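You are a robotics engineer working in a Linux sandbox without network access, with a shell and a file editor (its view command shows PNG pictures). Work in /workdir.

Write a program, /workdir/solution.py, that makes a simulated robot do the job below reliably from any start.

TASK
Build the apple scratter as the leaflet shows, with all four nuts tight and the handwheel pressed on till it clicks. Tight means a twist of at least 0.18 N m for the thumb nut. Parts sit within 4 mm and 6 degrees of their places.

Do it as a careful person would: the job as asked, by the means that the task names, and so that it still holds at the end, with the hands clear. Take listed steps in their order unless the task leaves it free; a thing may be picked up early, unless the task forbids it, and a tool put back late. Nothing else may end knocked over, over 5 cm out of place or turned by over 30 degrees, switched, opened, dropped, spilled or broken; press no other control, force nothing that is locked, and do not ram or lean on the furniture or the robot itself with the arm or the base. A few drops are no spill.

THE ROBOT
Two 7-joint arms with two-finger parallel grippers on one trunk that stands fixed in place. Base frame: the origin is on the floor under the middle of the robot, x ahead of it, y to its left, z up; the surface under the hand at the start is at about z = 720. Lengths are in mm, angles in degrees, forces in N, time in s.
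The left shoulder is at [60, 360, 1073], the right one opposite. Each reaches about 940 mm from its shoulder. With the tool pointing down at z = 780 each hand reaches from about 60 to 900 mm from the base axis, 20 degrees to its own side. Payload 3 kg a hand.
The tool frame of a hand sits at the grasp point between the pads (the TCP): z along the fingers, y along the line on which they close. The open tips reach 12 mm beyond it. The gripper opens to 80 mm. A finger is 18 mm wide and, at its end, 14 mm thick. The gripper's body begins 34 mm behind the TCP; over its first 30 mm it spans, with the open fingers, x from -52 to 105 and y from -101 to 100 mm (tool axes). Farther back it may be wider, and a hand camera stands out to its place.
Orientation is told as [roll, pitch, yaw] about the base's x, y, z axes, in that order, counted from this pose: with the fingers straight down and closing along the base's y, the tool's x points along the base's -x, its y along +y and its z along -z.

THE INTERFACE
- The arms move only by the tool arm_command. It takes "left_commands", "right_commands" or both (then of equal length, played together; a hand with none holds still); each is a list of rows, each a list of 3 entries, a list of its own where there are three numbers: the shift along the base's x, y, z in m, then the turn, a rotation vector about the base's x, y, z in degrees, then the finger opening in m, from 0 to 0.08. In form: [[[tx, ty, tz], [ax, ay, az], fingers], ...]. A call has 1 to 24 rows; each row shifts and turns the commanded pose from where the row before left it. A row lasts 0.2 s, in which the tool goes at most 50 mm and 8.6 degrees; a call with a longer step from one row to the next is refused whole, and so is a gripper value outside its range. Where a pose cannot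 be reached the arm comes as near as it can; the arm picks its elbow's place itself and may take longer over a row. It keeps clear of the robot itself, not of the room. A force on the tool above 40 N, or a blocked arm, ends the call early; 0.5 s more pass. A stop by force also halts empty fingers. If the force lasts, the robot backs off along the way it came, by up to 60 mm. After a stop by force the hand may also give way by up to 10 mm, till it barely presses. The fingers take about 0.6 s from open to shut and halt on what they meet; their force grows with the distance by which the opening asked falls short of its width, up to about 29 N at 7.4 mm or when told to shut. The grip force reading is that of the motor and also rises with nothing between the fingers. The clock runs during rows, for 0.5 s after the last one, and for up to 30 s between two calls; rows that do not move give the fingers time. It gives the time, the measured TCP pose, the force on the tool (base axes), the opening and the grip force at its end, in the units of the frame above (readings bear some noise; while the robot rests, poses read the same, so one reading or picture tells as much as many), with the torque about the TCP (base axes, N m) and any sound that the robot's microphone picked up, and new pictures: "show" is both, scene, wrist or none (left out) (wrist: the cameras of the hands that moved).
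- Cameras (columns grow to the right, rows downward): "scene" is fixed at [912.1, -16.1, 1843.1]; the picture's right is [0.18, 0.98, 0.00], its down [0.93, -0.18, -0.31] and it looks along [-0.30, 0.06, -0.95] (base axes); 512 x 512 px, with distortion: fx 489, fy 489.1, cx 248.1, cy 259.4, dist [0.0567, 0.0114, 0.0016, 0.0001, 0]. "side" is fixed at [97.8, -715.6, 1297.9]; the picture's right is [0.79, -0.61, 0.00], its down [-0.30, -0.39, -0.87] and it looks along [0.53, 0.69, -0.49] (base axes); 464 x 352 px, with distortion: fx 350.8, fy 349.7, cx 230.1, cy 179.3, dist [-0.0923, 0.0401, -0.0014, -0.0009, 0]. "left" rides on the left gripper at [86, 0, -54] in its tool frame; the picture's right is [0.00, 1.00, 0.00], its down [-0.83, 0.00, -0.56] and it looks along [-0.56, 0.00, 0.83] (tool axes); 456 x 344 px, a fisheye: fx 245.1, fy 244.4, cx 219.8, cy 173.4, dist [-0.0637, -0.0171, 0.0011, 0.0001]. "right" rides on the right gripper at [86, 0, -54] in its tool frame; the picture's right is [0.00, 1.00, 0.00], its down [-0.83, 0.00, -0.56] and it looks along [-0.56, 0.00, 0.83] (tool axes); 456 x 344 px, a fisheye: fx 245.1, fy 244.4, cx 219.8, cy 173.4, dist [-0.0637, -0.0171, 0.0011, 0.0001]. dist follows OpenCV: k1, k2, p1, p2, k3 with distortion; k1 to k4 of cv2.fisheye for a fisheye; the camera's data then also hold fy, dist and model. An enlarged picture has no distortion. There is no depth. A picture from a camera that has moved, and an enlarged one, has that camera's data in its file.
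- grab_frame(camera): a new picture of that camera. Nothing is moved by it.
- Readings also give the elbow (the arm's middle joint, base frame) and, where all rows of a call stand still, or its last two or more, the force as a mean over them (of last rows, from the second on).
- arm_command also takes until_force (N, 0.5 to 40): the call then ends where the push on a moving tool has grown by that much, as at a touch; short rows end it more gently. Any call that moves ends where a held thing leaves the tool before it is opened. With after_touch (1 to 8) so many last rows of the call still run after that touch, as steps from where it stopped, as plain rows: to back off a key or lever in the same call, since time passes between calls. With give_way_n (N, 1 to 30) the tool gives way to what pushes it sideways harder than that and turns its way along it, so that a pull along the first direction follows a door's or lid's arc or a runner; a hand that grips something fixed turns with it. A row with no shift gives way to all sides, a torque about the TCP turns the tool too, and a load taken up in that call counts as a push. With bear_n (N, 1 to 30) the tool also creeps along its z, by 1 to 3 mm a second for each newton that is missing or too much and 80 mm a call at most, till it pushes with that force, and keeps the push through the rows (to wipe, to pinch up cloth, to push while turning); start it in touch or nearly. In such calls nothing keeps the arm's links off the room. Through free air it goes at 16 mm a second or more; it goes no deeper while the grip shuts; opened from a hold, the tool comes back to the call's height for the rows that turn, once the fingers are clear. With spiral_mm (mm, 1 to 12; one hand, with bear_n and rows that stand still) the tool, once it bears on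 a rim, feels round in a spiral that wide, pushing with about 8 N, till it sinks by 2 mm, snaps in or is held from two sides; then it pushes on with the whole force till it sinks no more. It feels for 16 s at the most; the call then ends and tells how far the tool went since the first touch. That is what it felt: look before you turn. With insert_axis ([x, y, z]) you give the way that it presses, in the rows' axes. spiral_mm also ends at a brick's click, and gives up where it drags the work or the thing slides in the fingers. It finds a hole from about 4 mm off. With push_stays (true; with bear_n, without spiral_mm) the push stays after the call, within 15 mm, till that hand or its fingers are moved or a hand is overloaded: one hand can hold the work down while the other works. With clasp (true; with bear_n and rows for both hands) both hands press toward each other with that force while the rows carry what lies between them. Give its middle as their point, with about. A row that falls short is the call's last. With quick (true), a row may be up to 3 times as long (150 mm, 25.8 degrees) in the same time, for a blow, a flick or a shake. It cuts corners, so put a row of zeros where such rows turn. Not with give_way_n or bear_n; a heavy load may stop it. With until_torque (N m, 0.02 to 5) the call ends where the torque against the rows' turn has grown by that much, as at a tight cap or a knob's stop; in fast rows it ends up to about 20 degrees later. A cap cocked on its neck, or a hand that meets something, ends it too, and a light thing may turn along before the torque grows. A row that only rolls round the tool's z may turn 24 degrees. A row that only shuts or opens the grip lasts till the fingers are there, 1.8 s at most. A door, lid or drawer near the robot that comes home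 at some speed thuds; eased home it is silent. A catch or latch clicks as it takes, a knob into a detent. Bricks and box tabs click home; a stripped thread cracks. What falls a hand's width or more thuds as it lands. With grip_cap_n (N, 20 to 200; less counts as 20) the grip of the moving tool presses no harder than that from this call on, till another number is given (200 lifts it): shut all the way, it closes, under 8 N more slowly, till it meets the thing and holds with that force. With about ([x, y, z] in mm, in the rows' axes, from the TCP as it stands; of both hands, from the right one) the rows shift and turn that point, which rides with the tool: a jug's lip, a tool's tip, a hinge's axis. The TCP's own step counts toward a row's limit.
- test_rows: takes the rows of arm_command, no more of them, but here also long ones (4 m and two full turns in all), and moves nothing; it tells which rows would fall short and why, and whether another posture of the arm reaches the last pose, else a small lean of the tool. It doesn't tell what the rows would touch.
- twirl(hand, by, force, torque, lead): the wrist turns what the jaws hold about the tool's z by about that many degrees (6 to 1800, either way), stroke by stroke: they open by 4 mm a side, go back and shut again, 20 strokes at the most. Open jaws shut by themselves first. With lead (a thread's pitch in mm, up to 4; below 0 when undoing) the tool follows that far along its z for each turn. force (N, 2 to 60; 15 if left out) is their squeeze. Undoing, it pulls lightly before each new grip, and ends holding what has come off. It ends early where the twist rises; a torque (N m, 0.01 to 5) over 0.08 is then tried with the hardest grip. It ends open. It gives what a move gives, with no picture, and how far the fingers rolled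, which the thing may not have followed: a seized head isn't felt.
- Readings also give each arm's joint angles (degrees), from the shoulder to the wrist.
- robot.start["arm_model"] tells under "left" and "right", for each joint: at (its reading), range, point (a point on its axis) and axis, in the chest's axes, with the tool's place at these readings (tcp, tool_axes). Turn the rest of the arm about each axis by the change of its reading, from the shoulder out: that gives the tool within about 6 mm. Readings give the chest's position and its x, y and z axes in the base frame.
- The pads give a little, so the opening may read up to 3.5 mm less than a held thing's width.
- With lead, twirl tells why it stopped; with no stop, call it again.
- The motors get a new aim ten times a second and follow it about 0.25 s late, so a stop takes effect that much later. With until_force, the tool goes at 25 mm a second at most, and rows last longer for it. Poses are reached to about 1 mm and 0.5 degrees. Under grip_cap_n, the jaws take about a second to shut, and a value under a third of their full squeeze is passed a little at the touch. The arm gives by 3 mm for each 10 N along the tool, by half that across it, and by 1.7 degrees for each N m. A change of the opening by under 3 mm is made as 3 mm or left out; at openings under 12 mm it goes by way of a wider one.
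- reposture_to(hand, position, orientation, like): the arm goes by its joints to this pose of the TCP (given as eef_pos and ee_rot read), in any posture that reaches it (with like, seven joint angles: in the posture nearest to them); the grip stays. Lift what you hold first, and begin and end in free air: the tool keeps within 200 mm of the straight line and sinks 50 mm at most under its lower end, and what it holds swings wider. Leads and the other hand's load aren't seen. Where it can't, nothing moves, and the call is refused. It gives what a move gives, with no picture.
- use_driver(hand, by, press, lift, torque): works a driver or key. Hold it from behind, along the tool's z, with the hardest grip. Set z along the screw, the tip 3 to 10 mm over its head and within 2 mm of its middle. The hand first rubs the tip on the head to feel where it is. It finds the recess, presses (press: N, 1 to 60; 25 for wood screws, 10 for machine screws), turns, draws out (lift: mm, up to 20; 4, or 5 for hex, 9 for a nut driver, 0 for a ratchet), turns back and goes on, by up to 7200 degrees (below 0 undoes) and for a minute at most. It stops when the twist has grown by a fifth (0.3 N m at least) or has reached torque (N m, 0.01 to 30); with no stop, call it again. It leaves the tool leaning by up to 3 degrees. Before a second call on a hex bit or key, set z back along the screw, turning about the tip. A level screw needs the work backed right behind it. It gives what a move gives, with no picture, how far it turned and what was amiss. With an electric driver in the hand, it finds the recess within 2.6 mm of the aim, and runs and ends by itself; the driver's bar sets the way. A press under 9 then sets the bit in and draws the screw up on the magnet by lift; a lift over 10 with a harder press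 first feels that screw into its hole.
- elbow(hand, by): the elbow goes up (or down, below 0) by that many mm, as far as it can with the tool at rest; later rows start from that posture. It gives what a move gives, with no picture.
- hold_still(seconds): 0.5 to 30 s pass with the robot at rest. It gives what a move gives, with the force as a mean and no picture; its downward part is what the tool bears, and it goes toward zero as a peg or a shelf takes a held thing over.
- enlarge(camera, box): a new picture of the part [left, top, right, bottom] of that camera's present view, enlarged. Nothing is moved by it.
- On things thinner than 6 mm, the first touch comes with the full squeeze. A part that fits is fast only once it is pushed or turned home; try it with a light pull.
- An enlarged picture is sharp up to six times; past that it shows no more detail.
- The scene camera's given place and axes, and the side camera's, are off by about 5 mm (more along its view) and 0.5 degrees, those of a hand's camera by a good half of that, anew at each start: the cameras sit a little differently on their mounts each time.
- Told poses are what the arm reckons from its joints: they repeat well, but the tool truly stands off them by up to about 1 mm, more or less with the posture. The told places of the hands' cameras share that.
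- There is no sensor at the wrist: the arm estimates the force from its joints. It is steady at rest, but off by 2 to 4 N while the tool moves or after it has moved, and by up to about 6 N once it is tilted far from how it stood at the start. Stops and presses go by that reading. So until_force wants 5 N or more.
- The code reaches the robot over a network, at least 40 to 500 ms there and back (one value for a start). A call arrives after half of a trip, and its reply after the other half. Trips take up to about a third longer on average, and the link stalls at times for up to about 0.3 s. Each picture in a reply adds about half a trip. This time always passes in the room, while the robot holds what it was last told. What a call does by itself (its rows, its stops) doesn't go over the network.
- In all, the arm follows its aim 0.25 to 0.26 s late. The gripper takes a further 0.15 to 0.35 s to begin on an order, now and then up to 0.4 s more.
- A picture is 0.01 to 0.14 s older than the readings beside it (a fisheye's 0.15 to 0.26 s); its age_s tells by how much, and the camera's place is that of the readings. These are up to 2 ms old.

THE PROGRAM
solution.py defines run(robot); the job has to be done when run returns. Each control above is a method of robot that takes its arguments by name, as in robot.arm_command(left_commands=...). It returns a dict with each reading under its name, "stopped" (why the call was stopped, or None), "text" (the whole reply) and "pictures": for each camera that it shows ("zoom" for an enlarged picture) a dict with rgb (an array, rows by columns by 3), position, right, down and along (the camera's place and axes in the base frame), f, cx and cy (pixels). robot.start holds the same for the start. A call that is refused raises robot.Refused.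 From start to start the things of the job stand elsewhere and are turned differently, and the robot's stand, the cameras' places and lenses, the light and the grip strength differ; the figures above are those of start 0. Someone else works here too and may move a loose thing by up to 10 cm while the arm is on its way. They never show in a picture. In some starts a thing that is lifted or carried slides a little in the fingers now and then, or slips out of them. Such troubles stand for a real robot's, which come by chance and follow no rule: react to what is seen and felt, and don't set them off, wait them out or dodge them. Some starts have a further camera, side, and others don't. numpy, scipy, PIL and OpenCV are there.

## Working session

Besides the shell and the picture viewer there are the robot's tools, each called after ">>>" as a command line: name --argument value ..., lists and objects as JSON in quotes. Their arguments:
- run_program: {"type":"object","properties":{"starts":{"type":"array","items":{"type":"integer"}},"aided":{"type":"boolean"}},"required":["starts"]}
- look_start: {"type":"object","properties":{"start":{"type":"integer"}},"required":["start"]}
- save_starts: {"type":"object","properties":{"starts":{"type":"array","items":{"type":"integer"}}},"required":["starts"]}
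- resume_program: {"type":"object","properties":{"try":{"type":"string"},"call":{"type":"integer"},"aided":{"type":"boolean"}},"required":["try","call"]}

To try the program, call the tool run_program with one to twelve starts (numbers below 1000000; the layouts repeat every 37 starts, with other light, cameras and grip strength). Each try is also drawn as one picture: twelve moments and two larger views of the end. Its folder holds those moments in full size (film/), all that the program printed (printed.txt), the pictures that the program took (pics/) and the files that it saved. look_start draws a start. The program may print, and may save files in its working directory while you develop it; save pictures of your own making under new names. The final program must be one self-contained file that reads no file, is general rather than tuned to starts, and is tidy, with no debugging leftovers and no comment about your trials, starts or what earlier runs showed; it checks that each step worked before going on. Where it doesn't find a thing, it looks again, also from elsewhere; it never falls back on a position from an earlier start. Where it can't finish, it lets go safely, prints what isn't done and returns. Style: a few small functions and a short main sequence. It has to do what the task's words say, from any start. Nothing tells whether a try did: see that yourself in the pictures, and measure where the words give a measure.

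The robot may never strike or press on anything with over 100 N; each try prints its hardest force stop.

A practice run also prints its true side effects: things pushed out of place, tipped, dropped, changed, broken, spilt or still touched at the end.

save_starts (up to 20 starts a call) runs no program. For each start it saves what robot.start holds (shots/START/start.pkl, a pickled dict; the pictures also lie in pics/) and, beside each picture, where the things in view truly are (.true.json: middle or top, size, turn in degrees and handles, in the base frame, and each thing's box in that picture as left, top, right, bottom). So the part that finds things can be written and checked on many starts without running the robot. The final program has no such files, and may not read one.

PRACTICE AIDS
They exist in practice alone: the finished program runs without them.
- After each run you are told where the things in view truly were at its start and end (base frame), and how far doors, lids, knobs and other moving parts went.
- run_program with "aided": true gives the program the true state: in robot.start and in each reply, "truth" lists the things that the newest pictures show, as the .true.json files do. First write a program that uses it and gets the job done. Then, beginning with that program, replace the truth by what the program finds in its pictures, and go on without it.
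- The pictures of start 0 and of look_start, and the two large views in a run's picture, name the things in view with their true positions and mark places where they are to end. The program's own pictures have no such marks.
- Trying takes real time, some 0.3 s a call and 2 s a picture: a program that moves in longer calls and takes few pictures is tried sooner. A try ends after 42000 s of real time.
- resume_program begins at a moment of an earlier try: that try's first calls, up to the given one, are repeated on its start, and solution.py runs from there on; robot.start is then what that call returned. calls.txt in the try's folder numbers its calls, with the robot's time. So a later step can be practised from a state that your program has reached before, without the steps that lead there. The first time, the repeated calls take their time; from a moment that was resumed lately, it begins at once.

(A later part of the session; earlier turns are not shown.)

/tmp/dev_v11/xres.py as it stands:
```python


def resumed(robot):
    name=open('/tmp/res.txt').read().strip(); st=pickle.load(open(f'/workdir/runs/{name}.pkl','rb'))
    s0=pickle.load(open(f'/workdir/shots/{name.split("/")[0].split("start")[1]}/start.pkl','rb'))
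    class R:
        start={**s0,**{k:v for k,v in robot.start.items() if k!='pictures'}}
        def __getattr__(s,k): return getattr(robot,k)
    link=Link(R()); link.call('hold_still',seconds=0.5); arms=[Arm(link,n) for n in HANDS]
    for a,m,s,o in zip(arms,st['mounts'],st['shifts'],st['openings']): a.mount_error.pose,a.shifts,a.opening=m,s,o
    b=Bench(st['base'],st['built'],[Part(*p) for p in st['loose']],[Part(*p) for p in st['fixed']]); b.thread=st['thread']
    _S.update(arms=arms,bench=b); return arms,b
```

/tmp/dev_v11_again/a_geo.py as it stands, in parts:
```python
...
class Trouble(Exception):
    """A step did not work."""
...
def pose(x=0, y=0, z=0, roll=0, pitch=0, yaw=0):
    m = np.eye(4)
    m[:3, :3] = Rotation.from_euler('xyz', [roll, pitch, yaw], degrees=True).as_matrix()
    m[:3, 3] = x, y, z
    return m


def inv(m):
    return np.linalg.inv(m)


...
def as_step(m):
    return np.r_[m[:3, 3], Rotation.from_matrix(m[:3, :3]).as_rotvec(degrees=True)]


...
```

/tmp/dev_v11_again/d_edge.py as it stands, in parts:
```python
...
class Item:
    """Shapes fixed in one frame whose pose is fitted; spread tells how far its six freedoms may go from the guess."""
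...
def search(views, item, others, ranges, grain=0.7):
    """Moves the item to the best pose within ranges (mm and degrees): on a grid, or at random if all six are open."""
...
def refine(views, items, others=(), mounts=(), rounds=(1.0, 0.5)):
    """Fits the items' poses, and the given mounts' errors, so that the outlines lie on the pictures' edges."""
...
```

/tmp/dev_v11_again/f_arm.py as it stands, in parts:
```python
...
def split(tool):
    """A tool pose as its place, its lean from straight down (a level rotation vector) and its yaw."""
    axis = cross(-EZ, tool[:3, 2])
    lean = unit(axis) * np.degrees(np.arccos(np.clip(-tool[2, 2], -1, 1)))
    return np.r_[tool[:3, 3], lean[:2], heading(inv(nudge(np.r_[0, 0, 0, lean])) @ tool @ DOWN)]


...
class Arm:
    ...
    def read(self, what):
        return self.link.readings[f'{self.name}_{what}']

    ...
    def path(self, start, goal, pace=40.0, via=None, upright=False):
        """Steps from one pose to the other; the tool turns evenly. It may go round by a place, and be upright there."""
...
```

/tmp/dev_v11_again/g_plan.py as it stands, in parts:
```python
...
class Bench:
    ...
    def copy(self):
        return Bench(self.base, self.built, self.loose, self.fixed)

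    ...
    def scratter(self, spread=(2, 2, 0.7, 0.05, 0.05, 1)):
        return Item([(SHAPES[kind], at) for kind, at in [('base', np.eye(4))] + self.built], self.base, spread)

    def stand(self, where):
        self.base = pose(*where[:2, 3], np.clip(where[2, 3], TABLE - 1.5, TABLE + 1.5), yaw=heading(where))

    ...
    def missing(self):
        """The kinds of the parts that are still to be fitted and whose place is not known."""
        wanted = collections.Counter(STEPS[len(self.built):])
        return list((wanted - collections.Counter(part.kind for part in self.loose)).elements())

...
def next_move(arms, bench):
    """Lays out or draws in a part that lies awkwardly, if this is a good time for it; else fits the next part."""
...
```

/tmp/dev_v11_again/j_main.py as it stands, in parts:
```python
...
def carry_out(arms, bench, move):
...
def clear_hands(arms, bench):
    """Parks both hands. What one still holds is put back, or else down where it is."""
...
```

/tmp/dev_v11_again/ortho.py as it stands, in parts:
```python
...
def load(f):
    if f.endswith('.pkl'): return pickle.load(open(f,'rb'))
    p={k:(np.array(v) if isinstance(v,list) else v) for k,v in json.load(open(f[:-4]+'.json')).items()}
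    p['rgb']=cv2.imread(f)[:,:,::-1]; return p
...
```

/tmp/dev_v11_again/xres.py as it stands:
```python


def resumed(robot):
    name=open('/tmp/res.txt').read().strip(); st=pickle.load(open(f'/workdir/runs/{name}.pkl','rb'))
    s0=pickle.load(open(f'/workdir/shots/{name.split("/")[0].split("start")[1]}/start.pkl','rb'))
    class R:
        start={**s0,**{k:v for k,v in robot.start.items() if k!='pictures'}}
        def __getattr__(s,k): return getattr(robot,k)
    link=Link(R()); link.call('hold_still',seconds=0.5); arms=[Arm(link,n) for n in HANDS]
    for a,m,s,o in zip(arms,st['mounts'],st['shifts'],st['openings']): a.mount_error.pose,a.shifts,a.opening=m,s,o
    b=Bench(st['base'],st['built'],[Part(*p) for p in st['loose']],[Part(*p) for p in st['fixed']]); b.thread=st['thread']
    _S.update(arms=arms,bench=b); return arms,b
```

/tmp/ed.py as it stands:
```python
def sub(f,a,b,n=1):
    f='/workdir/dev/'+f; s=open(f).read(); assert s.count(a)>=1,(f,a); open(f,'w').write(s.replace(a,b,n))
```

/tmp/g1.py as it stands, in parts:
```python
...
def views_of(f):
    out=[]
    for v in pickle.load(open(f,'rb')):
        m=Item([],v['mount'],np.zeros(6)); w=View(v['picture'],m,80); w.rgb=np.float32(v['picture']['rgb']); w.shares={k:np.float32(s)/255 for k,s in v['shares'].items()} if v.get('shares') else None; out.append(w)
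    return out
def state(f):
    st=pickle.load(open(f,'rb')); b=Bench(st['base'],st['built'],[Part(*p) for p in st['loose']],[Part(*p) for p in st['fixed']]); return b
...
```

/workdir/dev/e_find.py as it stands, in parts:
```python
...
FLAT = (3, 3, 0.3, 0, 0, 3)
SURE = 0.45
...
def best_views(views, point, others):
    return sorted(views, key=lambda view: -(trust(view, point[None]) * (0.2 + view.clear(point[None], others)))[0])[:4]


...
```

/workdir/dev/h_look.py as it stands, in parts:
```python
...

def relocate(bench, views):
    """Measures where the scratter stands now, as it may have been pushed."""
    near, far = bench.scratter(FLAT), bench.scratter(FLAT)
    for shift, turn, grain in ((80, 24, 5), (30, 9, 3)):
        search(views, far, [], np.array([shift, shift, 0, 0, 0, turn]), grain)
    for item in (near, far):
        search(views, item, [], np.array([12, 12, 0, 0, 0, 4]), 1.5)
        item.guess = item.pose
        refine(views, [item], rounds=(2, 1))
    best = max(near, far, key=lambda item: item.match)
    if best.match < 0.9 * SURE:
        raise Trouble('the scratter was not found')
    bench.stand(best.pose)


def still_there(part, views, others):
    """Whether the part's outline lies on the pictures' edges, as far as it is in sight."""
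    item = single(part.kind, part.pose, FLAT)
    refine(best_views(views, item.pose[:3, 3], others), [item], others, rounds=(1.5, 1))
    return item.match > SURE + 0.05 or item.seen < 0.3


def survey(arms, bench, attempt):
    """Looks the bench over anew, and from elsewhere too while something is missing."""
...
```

```bash
cd /workdir; sed -n '144,160p' runs/059_start156/calls.txt | tr '\n' ';'; cat > solution.py <<'EOF'
def run(robot):
    r = robot.hold_still(seconds=0.5)
    print(r['right_eef_pos'], r['right_ee_rot'])
EOF
```

```text
144 367.5 s enlarge;145 368.2 s test_rows;146 371.2 s arm_command;147 373.8 s arm_command;148 375.9 s arm_command;149 378.3 s arm_command;150 378.8 s enlarge;151 385.7 s arm_command;152 387.5 s arm_command;153 389.4 s arm_command;154 389.7 s enlarge;155 392.7 s arm_command;156 394.6 s arm_command;157 396.4 s arm_command;158 398.9 s arm_command;159 399.3 s enlarge;160 401.9 s arm_command;
```

>>> resume_program --try "059_start156" --call 150

```text
start 156: the program ran to its end; ended at 381 s after 1 calls; force stops 0; side effects: sc nut2 is still touched; picture: runs/062_start156/film.png
truly, at the start (base frame, mm): scratter base middle [592.0, -75.0, 801.0], turned -92.0 degrees; pulp dish middle [610.0, 366.0, 735.0], turned -150.0 degrees; oak cheek middle [578.0, 65.0, 770.0], turned -79.0 degrees; top rail middle [357.0, -73.0, 731.0], turned 2.0 degrees; bronze bush middle [717.0, -261.0, 733.0], turned 11.0 degrees; oak cheek middle [589.0, 163.0, 770.0], turned 95.0 degrees; top rail middle [591.0, -257.0, 731.0], turned -90.0 degrees; bronze bush middle [310.0, -294.0, 733.0], turned 19.0 degrees; breast board middle [550.0, 250.0, 768.0], turned 0.0 degrees; breast board middle [550.0, 210.0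, 768.0], turned 0.0 degrees; studded drum middle [741.0, 159.0, 758.0], turned 180.0 degrees; green hopper middle [635.0, -419.0, 751.0], turned 150.0 degrees; thumb nut middle [709.0, -206.0, 731.0], turned 135.0 degrees; thumb nut middle [755.0, -93.0, 731.0], turned -15.0 degrees; thumb nut middle [626.0, -211.0, 731.0], turned -9.0 degrees; thumb nut middle [781.0, -251.0, 731.0], turned 54.0 degrees
truly, at the end (base frame, mm): scratter base middle [592.0, -75.0, 801.0], turned -92.0 degrees; pulp dish middle [610.0, 366.0, 735.0], turned -150.0 degrees; oak cheek middle [578.0, 65.0, 770.0], turned -79.0 degrees; top rail middle [357.0, -73.0, 731.0], turned 2.0 degrees; bronze bush middle [400.0, 221.0, 733.0], turned 134.0 degrees; oak cheek middle [589.0, 163.0, 770.0], turned 95.0 degrees; top rail middle [591.0, -257.0, 731.0], turned -90.0 degrees; bronze bush middle [310.0, -294.0, 733.0], turned 19.0 degrees; breast board middle [550.0, 250.0, 768.0], turned 0.0 degrees; breast board middle [550.0, 210.0, 768.0], turned 0.0 degrees; studded drum middle [741.0, 159.0, 758.0], turned 180.0 degrees; green hopper middle [557.0, -444.0, 751.0], turned 152.0 degrees; thumb nut middle [421.0, -40.0, 731.0], turned -156.0 degrees; thumb nut middle [381.0, 140.0, 731.0], turned 0.0 degrees; thumb nut middle [624.0, -211.0, 757.0], turned -3.0 degrees; thumb nut middle [781.0, -251.0, 731.0], turned 54.0 degrees
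[627.3, -215.5, 768.9] [-7.6, 29.8, -74.7]
```

```bash
cd /workdir; cp solution.py /tmp/trivial.py; cp /tmp/solution_v11.py solution.py
```

```text
(no output)
```

```bash
cd /workdir; echo 060_start156/state_55 > /tmp/res.txt; ls runs/060_start156/state_55.pkl; cat > /tmp/xr2.py <<'EOF'


def _run(robot):
    arms,bench=resumed(robot); arms[1].opening=45
    clear_hands(arms,bench)
    survey(arms,bench,0)
    print(bench.missing(), [(p.kind,p.pose[:2,3].round().tolist()) for p in bench.loose])
    for _ in range(3): carry_out(arms,bench,next_move(arms,bench))
EOF
./build.sh dev/xlog.py dev/xres.py /tmp/xr2.py
```

```text
runs/060_start156/state_55.pkl
```

>>> resume_program --try "059_start156" --call 159

```text
start 156: the program ran to its end; ended at 883 s after 180 calls; force stops 0; side effects: none; picture: runs/063_start156/film.png
truly, at the start (base frame, mm): scratter base middle [592.0, -75.0, 801.0], turned -92.0 degrees; pulp dish middle [610.0, 366.0, 735.0], turned -150.0 degrees; oak cheek middle [578.0, 65.0, 770.0], turned -79.0 degrees; top rail middle [357.0, -73.0, 731.0], turned 2.0 degrees; bronze bush middle [717.0, -261.0, 733.0], turned 11.0 degrees; oak cheek middle [589.0, 163.0, 770.0], turned 95.0 degrees; top rail middle [591.0, -257.0, 731.0], turned -90.0 degrees; bronze bush middle [310.0, -294.0, 733.0], turned 19.0 degrees; breast board middle [550.0, 250.0, 768.0], turned 0.0 degrees; breast board middle [550.0, 210.0, 768.0], turned 0.0 degrees; studded drum middle [741.0, 159.0, 758.0], turned 180.0 degrees; green hopper middle [635.0, -419.0, 751.0], turned 150.0 degrees; thumb nut middle [709.0, -206.0, 731.0], turned 135.0 degrees; thumb nut middle [755.0, -93.0, 731.0], turned -15.0 degrees; thumb nut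 middle [626.0, -211.0, 731.0], turned -9.0 degrees; thumb nut middle [781.0, -251.0, 731.0], turned 54.0 degrees
truly, at the end (base frame, mm): scratter base middle [592.0, -75.0, 801.0], turned -92.0 degrees; pulp dish middle [610.0, 366.0, 735.0], turned -150.0 degrees; oak cheek middle [578.0, 65.0, 770.0], turned -79.0 degrees; top rail middle [357.0, -73.0, 731.0], turned 2.0 degrees; bronze bush middle [400.0, 221.0, 733.0], turned 134.0 degrees; oak cheek middle [589.0, 163.0, 770.0], turned 95.0 degrees; top rail middle [591.0, -257.0, 731.0], turned -90.0 degrees; bronze bush middle [400.0, -261.0, 733.0], turned 0.0 degrees; breast board middle [550.0, 250.0, 768.0], turned 0.0 degrees; breast board middle [550.0, 210.0, 768.0], turned 0.0 degrees; studded drum middle [741.0, 159.0, 758.0], turned 180.0 degrees; green hopper middle [557.0, -443.0, 751.0], turned 152.0 degrees; thumb nut middle [421.0, -40.0, 731.0], turned -156.0 degrees; thumb nut middle [381.0, 140.0, 731.0], turned 0.0 degrees; thumb nut middle [385.0, -376.0, 731.0], turned -25.0 degrees; thumb nut middle [781.0, -251.0, 731.0], turned 54.0 degrees
[] [('cheek', [588.0, 162.0]), ('cheek', [577.0, 64.0]), ('dish', [611.0, 365.0]), ('board', [550.0, 210.0]), ('board', [550.0, 250.0]), ('drum', [741.0, 174.0]), ('rail', [591.0, -257.0]), ('rail', [357.0, -73.0]), ('wheel', [910.0, -374.0]), ('bush', [310.0, -293.0]), ('nut', [779.0, -250.0]), ('bush', [400.0, 220.0]), ('hopper', [557.0, -444.0]), ('nut', [420.0, -41.0]), ('nut', [381.0, 139.0]), ('nut', [448.0, -366.0])]
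```

```bash
cd /workdir; cp /tmp/solution_v11.py solution.py; r=$(ls -d runs/06*_start156 | tail -1); grep -E "STAGE|FIT|FOUND|TROUBLE|BEST|GUESS|DRAG|CRASH|END" $r/log.txt | cut -c1-250
```

```text
[27 444s] GUESSES bush 0.67(401,222,0,0) 0.65(401,222,0,90) 0.64(398,219,0,180) 0.64(401,219,0,90) 0.24(593,249,20,90) 0.21(521,-444,0,180) 0.21(527,-447,0,90)
[42 484s] BEST bush (400.2 219.8 719.8 | -0.0 -0.0 134.4) m=0.79/1.37
[42 484s] GUESSES hopper 0.71(557,-444,0,0) 0.47(584,-459,0,0) 0.45(557,-477,0,0) 0.43(584,-426,0,0) 0.40(530,-459,0,0) 0.38(530,-426,0,0)
[55 539s] BEST hopper (556.7 -444.0 719.4 | 0.0 0.0 151.8) m=0.74/1.61
[55 539s] GUESSES nut 0.86(422,-42,0,90) 0.86(419,-42,0,180) 0.81(422,-42,0,67) 0.88(380,138,0,180) 0.87(380,138,0,90) 0.74(419,-39,0,0) 0.83(383,138,0,67)
[74 581s] BEST nut (420.1 -41.0 720.2 | -0.0 -0.0 -0.0) m=0.77/1.43
[74 581s] GUESSES nut 0.88(380,138,0,180) 0.87(380,138,0,90) 0.83(383,138,0,67) 0.76(380,138,0,0) 0.70(458,-372,0,180) 0.65(458,-369,0,90) 0.59(458,-372,0,67)
[90 626s] BEST nut (381.2 139.2 720.2 | -0.0 0.0 -0.0) m=0.78/1.36
[90 626s] GUESSES nut 0.70(458,-372,0,180) 0.65(458,-369,0,90) 0.59(458,-372,0,67) 0.54(455,-369,0,0) 0.37(560,390,7,180) 0.36(560,390,7,67) 0.28(563,390,7,90)
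[104 666s] BEST nut (448.1 -366.1 727.9 | 64.3 -14.3 66.5) m=0.74/1.43
[104 666s] FOUND [] built 0 base (592.1 -74.5 718.5 | 0.0 0.0 -92.2) cheek(588,162,95) cheek(577,64,-79) dish(611,365,30) board(550,210,0) board(550,250,-0) drum(741,174,-90) rail(591,-257,90) rail(357,-73,2) wheel(910,-374,46) bush(310,-293,19) nut(
[104 666s] STAGE bush right score 7.5 from (309.8 -293.0 719.5 | -0.0 0.0 18.8) tool (311.7 -298.7 745.4 | -0.0 40.0 -71.2) open 38 l40 o0 c0 t0 to (400.0 -260.0 720.0 | 0.0 0.0 180.0)
[129 751s] STAGE wheel right score 6.2 from (910.0 -373.8 719.4 | -0.0 -0.0 46.3) tool (905.0 -370.5 747.3 | -0.0 30.0 146.3) open 40 l30 o0 c0 t0 to (721.7 -500.0 720.0 | 0.0 0.0 180.0)
[155 822s] STAGE nut right score 4.6 from (448.1 -366.1 727.9 | -1.6 -65.1 151.5) tool (465.2 -376.0 739.4 | -0.8 -25.1 150.4) open 38 l-27 o0 c0 t52.0 to (382.0 -377.9 722.4 | -0.0 -15.0 45.0)
[180 882s] END cpu 159
```

```bash
cd /workdir; cat > /tmp/v4.py <<'EOF'
exec(open('/tmp/g1.py').read().split("if sys.argv[0]")[0]); 
import random
src=open('/workdir/dev/h_look.py').read(); src=src[src.index('def relocate'):src.index('def still_there')]
R=int(sys.argv[1]); exec(src.replace('(80, 24, 5)',f'({R}, 24, 5)'))
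files=sorted(glob.glob('/workdir/runs/0[3-6]*/views_*.pkl')); byrun={}
for f in files: byrun.setdefault(f.split('/')[-2],[]).append(f)
rng=random.Random(1); ok=n=0; t=time.time(); bad=[]
for run,fs in list(byrun.items())[::2]:
    f=min(fs,key=lambda f:int(f[:-4].split('_')[-1])); sf=f.replace('views_','state_')
    if not os.path.exists(sf): continue
    b=state(sf); v=views_of(f)[:8]; true=b.base.copy()
    b.base=true@pose(*(100*pose(yaw=rng.choice((0,90,180,270))+rng.uniform(-15,15))[:2,0]),yaw=rng.uniform(-15,15))
    try: relocate(b,v); e=np.abs(as_step(inv(true)@b.base)).max()
    except Trouble: e=-1
    n+=1; ok+=0<=e<4
    if not 0<=e<4: bad.append((run,len(b.built),round(e)))
print(R,ok,n,f'{(time.time()-t)/n:.1f}s',bad)
EOF
(timeout 560 python3 /tmp/v4.py 80 & timeout 560 python3 /tmp/v4.py 105; wait) 2>&1 | tail
```

```text
80 2 19 5.6s [('030_start112', 0, -1), ('030_start115', 0, 120), ('030_start117', 0, -1), ('030_start119', 0, -1), ('030_start121', 0, -1), ('032_start0', 0, -1), ('032_start2', 0, -1), ('035_start200', 0, 123), ('035_start202', 0, 121), ('035_start204', 4, -1), ('035_start206', 0, -1), ('035_start208', 0, 160), ('035_start210', 0, -1), ('049_start136', 0, -1), ('049_start138', 0, -1), ('049_start141', 0, -1), ('060_start156', 0, -1)]
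105 11 19 6.6s [('030_start112', 0, -1), ('030_start115', 0, 120), ('030_start119', 0, -1), ('032_start0', 0, -1), ('035_start200', 0, 123), ('035_start202', 0, 121), ('035_start210', 0, -1), ('049_start141', 0, -1)]
```

```bash
cd /workdir; cat > /tmp/v5.py <<'EOF'
import glob,pickle,numpy as np,re
for d in sorted(glob.glob('/workdir/runs/*/')):
    fs=sorted(glob.glob(d+'state_*.pkl'),key=lambda f:int(f[:-4].split('_')[-1]))
    if len(fs)<8: continue
    S=[pickle.load(open(f,'rb')) for f in fs]
    j=[(np.linalg.norm((b['base']-a['base'])[:2,3]),len(b['built'])) for a,b in zip(S,S[1:])]
    if max(j)[0]>12: print(d.split('/')[-2],np.round(max(j)))
EOF
python3 /tmp/v5.py; ls -d runs/*/ | wc -l; for f in runs/0[2-6]*/log.txt; do grep -H -A12 -E "TROUBLE in (pick|drag|carry_out) the \w+ is not where it was" $f | grep -E "TROUBLE" | head -1; done | sed -E 's/.*runs.([0-9]+_start[0-9]+).*\[([0-9]+) .*the (\w+) is.*/\1:\3/' | tr '\n' ' '
```

```text
198
022_start37:wheel 022_start40:nut 022_start57:bush 025_start74:hopper 025_start89:nut 026_start75:board 026_start80:nut 026_start81:bush 027_start1:drum 027_start10:rail 027_start12:wheel 027_start14:wheel 027_start15:wheel 027_start17:cheek 027_start2:drum 027_start21:dish 027_start22:nut 027_start26:board 027_start9:nut 028_start11:wheel 028_start13:nut 028_start18:cheek 028_start20:bush 028_start26:nut 028_start3:cheek 028_start4:cheek 028_start5:board 029_start100:wheel 029_start104:rail 029_start107:wheel 030_start116:nut 030_start123:nut 032_start0:wheel 035_start200:wheel 035_start206:dish 035_start207:dish 035_start208:cheek 035_start209:cheek 035_start210:cheek 035_start211:wheel 049_start136:rail 049_start137:wheel 049_start140:bush 057_start137:drum Traceback (most recent call last):
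  File "/tmp/v5.py", line 3, in <module>
    fs=sorted(glob.glob(d+'state_*.pkl'),key=lambda f:int(f[:-4].split('_')[-1]))
  File "/tmp/v5.py", line 3, in <lambda>
    fs=sorted(glob.glob(d+'state_*.pkl'),key=lambda f:int(f[:-4].split('_')[-1]))
                                                      ~~~^^^^^^^^^^^^^^^^^^^^^^^
ValueError: invalid literal for int() with base 10: '202b'
```

```bash
cd /workdir; sed -i "s/glob.glob(d+'state_\*.pkl')/glob.glob(d+'state_*[0-9].pkl')/" /tmp/v5.py; python3 /tmp/v5.py
```

```text
049_start137 [17.  7.]
```

```bash
cd /workdir; cat > /tmp/e2.py <<'EOF'
exec(open('/tmp/ed.py').read())
s=open('/workdir/dev/h_look.py').read(); old=s[s.index('def relocate'):s.index('def still_there')]
sub('h_look.py',old,'''def fit_scratter(bench, views, start, *stages):
    item = Item(bench.scratter().members, bench.base @ start, FLAT)
    views = best_views(views, item.pose[:3, 3], [])
    for shift, turn, grain in (*stages, (12, 4, 1.5)):
        search(views, item, [], np.array([shift, shift, 0, 0, 0, turn]), grain)
    item.guess = item.pose
    refine(views, [item], rounds=(2, 1))
    return item


def relocate(bench, views):
    """Measures where the scratter stands now. It is sought all round too, as it may have been pushed or moved."""
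    near = fit_scratter(bench, views, pose())
    starts = itertools.product(range(-80, 81, 40), repeat=2) if near.match < 0.65 else ()
    others = [fit_scratter(bench, views, pose(*start), (30, 24, 4)) for start in starts]
    best = max([near] + others, key=lambda item: item.match + 0.03 * (item is near))
    if best.match < 0.9 * SURE:
        raise Trouble('the scratter was not found')
    bench.stand(best.pose)


''')
EOF
python3 /tmp/e2.py; cat > /tmp/v4.py <<'EOF'
exec(open('/tmp/g1.py').read().split("if sys.argv[0]")[0]); 
import random
files=sorted(glob.glob('/workdir/runs/0[3-6]*/views_*.pkl')); byrun={}
for f in files: byrun.setdefault(f.split('/')[-2],[]).append(f)
rng=random.Random(1); k=int(sys.argv[1])
for run,fs in list(byrun.items())[k::2]:
    f=rng.choice(fs); sf=f.replace('views_','state_')
    if not os.path.exists(sf): continue
    b=state(sf); v=views_of(f)[:8]; true=b.base.copy(); line=f'{run} built {len(b.built)} near {fit_scratter(b,v,pose()).match:.2f}'
    for d in (0,100):
        t=time.time(); b.base=true@pose(*(d*pose(yaw=rng.uniform(0,360))[:2,0]),yaw=rng.uniform(-20,20)*bool(d))
        try: relocate(b,v); e=np.abs(as_step(inv(true)@b.base)).max()
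        except Trouble: e=-1
        line+=f' | {d}: {e:.1f} {time.time()-t:.0f}s'
    print(line,flush=True)
EOF
(timeout 570 python3 /tmp/v4.py 0 & timeout 570 python3 /tmp/v4.py 1; wait) 2>&1 | tail -50
```

```text
030_start112 built 14 near 0.69 | 0: 0.5 2s | 100: 0.5 74s
030_start113 built 4 near 0.65 | 0: 0.3 48s | 100: 0.3 46s
030_start115 built 0 near 0.73 | 0: 0.2 0s | 100: 0.2 25s
030_start117 built 6 near 0.70 | 0: 0.2 1s | 100: 0.1 55s
030_start116 built 14 near 0.70 | 0: 0.1 1s | 100: 0.1 80s
030_start119 built 0 near 0.71 | 0: 0.5 1s | 100: 0.5 30s
030_start121 built 0 near 0.69 | 0: 0.1 0s | 100: 0.1 24s
030_start118 built 4 near 0.68 | 0: 0.3 1s | 100: 0.3 51s
032_start0 built 0 near 0.71 | 0: 0.1 0s | 100: 0.1 27s
032_start2 built 0 near 0.69 | 0: 0.2 0s | 100: 0.2 21s
030_start120 built 11 near 0.69 | 0: 0.4 1s | 100: 0.4 65s
035_start200 built 2 near 0.71 | 0: 0.2 0s | 100: 0.2 35s
035_start202 built 4 near 0.70 | 0: 0.4 1s | 100: 0.4 50s
030_start123 built 14 near 0.68 | 0: 0.4 2s | 100: 0.4 74s
032_start1 built 0 near 0.64 | 0: 0.4 26s | 100: 0.4 28s
032_start3 built 0 near 0.71 | 0: 0.1 0s | 100: 0.1 30s
035_start204 built 5 near 0.61 | 0: 0.2 55s | 100: 0.2 64s
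035_start201 built 2 near 0.71 | 0: 0.3 1s | 100: 0.5 35s
035_start206 built 2 near 0.69 | 0: 0.1 1s | 100: 0.3 38s
035_start208 built 5 near 0.74 | 0: 0.0 1s | 100: 0.0 42s
035_start203 built 11 near 0.65 | 0: 0.2 2s | 100: 0.2 62s
```

```bash
cd /workdir; sed -i 's/if near.match < 0.65 else/if near.match < 0.6 else/' dev/h_look.py; cat > /tmp/v6.py <<'EOF'
exec(open('/tmp/g1.py').read().split("if sys.argv[0]")[0]); 
import random
files=sorted(glob.glob('/workdir/runs/0[3-6]*/views_*.pkl')); byrun={}
for f in files: byrun.setdefault(f.split('/')[-2],[]).append(f)
rng=random.Random(2); k=int(sys.argv[1]); T=[];F=[]
for run,fs in list(byrun.items())[k::2]:
    f=rng.choice(fs); sf=f.replace('views_','state_')
    if not os.path.exists(sf): continue
    b=state(sf); v=views_of(f)[:8]; T.append(fit_scratter(b,v,pose()).match)
    for d in (20,30,60,100):
        for a in (0,90,rng.uniform(0,360)):
            it=fit_scratter(b,v,pose(*(d*pose(yaw=a)[:2,0]),yaw=rng.uniform(-3,3)))
            if np.abs(as_step(inv(b.base)@it.pose)).max()>4: F.append(it.match)
print(np.sort(T),np.sort(F)[-12:],len(F))
EOF
(timeout 570 python3 /tmp/v6.py 0 & timeout 570 python3 /tmp/v6.py 1; wait) 2>&1 | tail -50
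```

```text
[0.61 0.66 0.67 0.68 0.69 0.69 0.7  0.7  0.7  0.71 0.71 0.71 0.71 0.71 0.71 0.71 0.71 0.73 0.75] [0.47 0.47 0.47 0.47 0.47 0.47 0.47 0.47 0.48 0.48 0.49 0.51] 222
[0.58 0.62 0.64 0.64 0.65 0.66 0.67 0.67 0.67 0.68 0.68 0.69 0.69 0.69 0.69 0.7  0.7  0.7  0.71] [0.44 0.44 0.45 0.45 0.46 0.46 0.47 0.47 0.47 0.47 0.49 0.5 ] 219
```

```bash
cd /workdir; sed -i 's/if best.match < 0.9 \* SURE:/if best.match < SURE:/' dev/h_look.py; ./build.sh; awk 'length>120' solution.py | wc -l; python3 -m pyflakes solution.py 2>/dev/null; cp solution.py /tmp/solution_v12.py; rm -rf /tmp/dev_v12; cp -r dev /tmp/dev_v12; ./build.sh dev/xlog.py
```

```text
0
```

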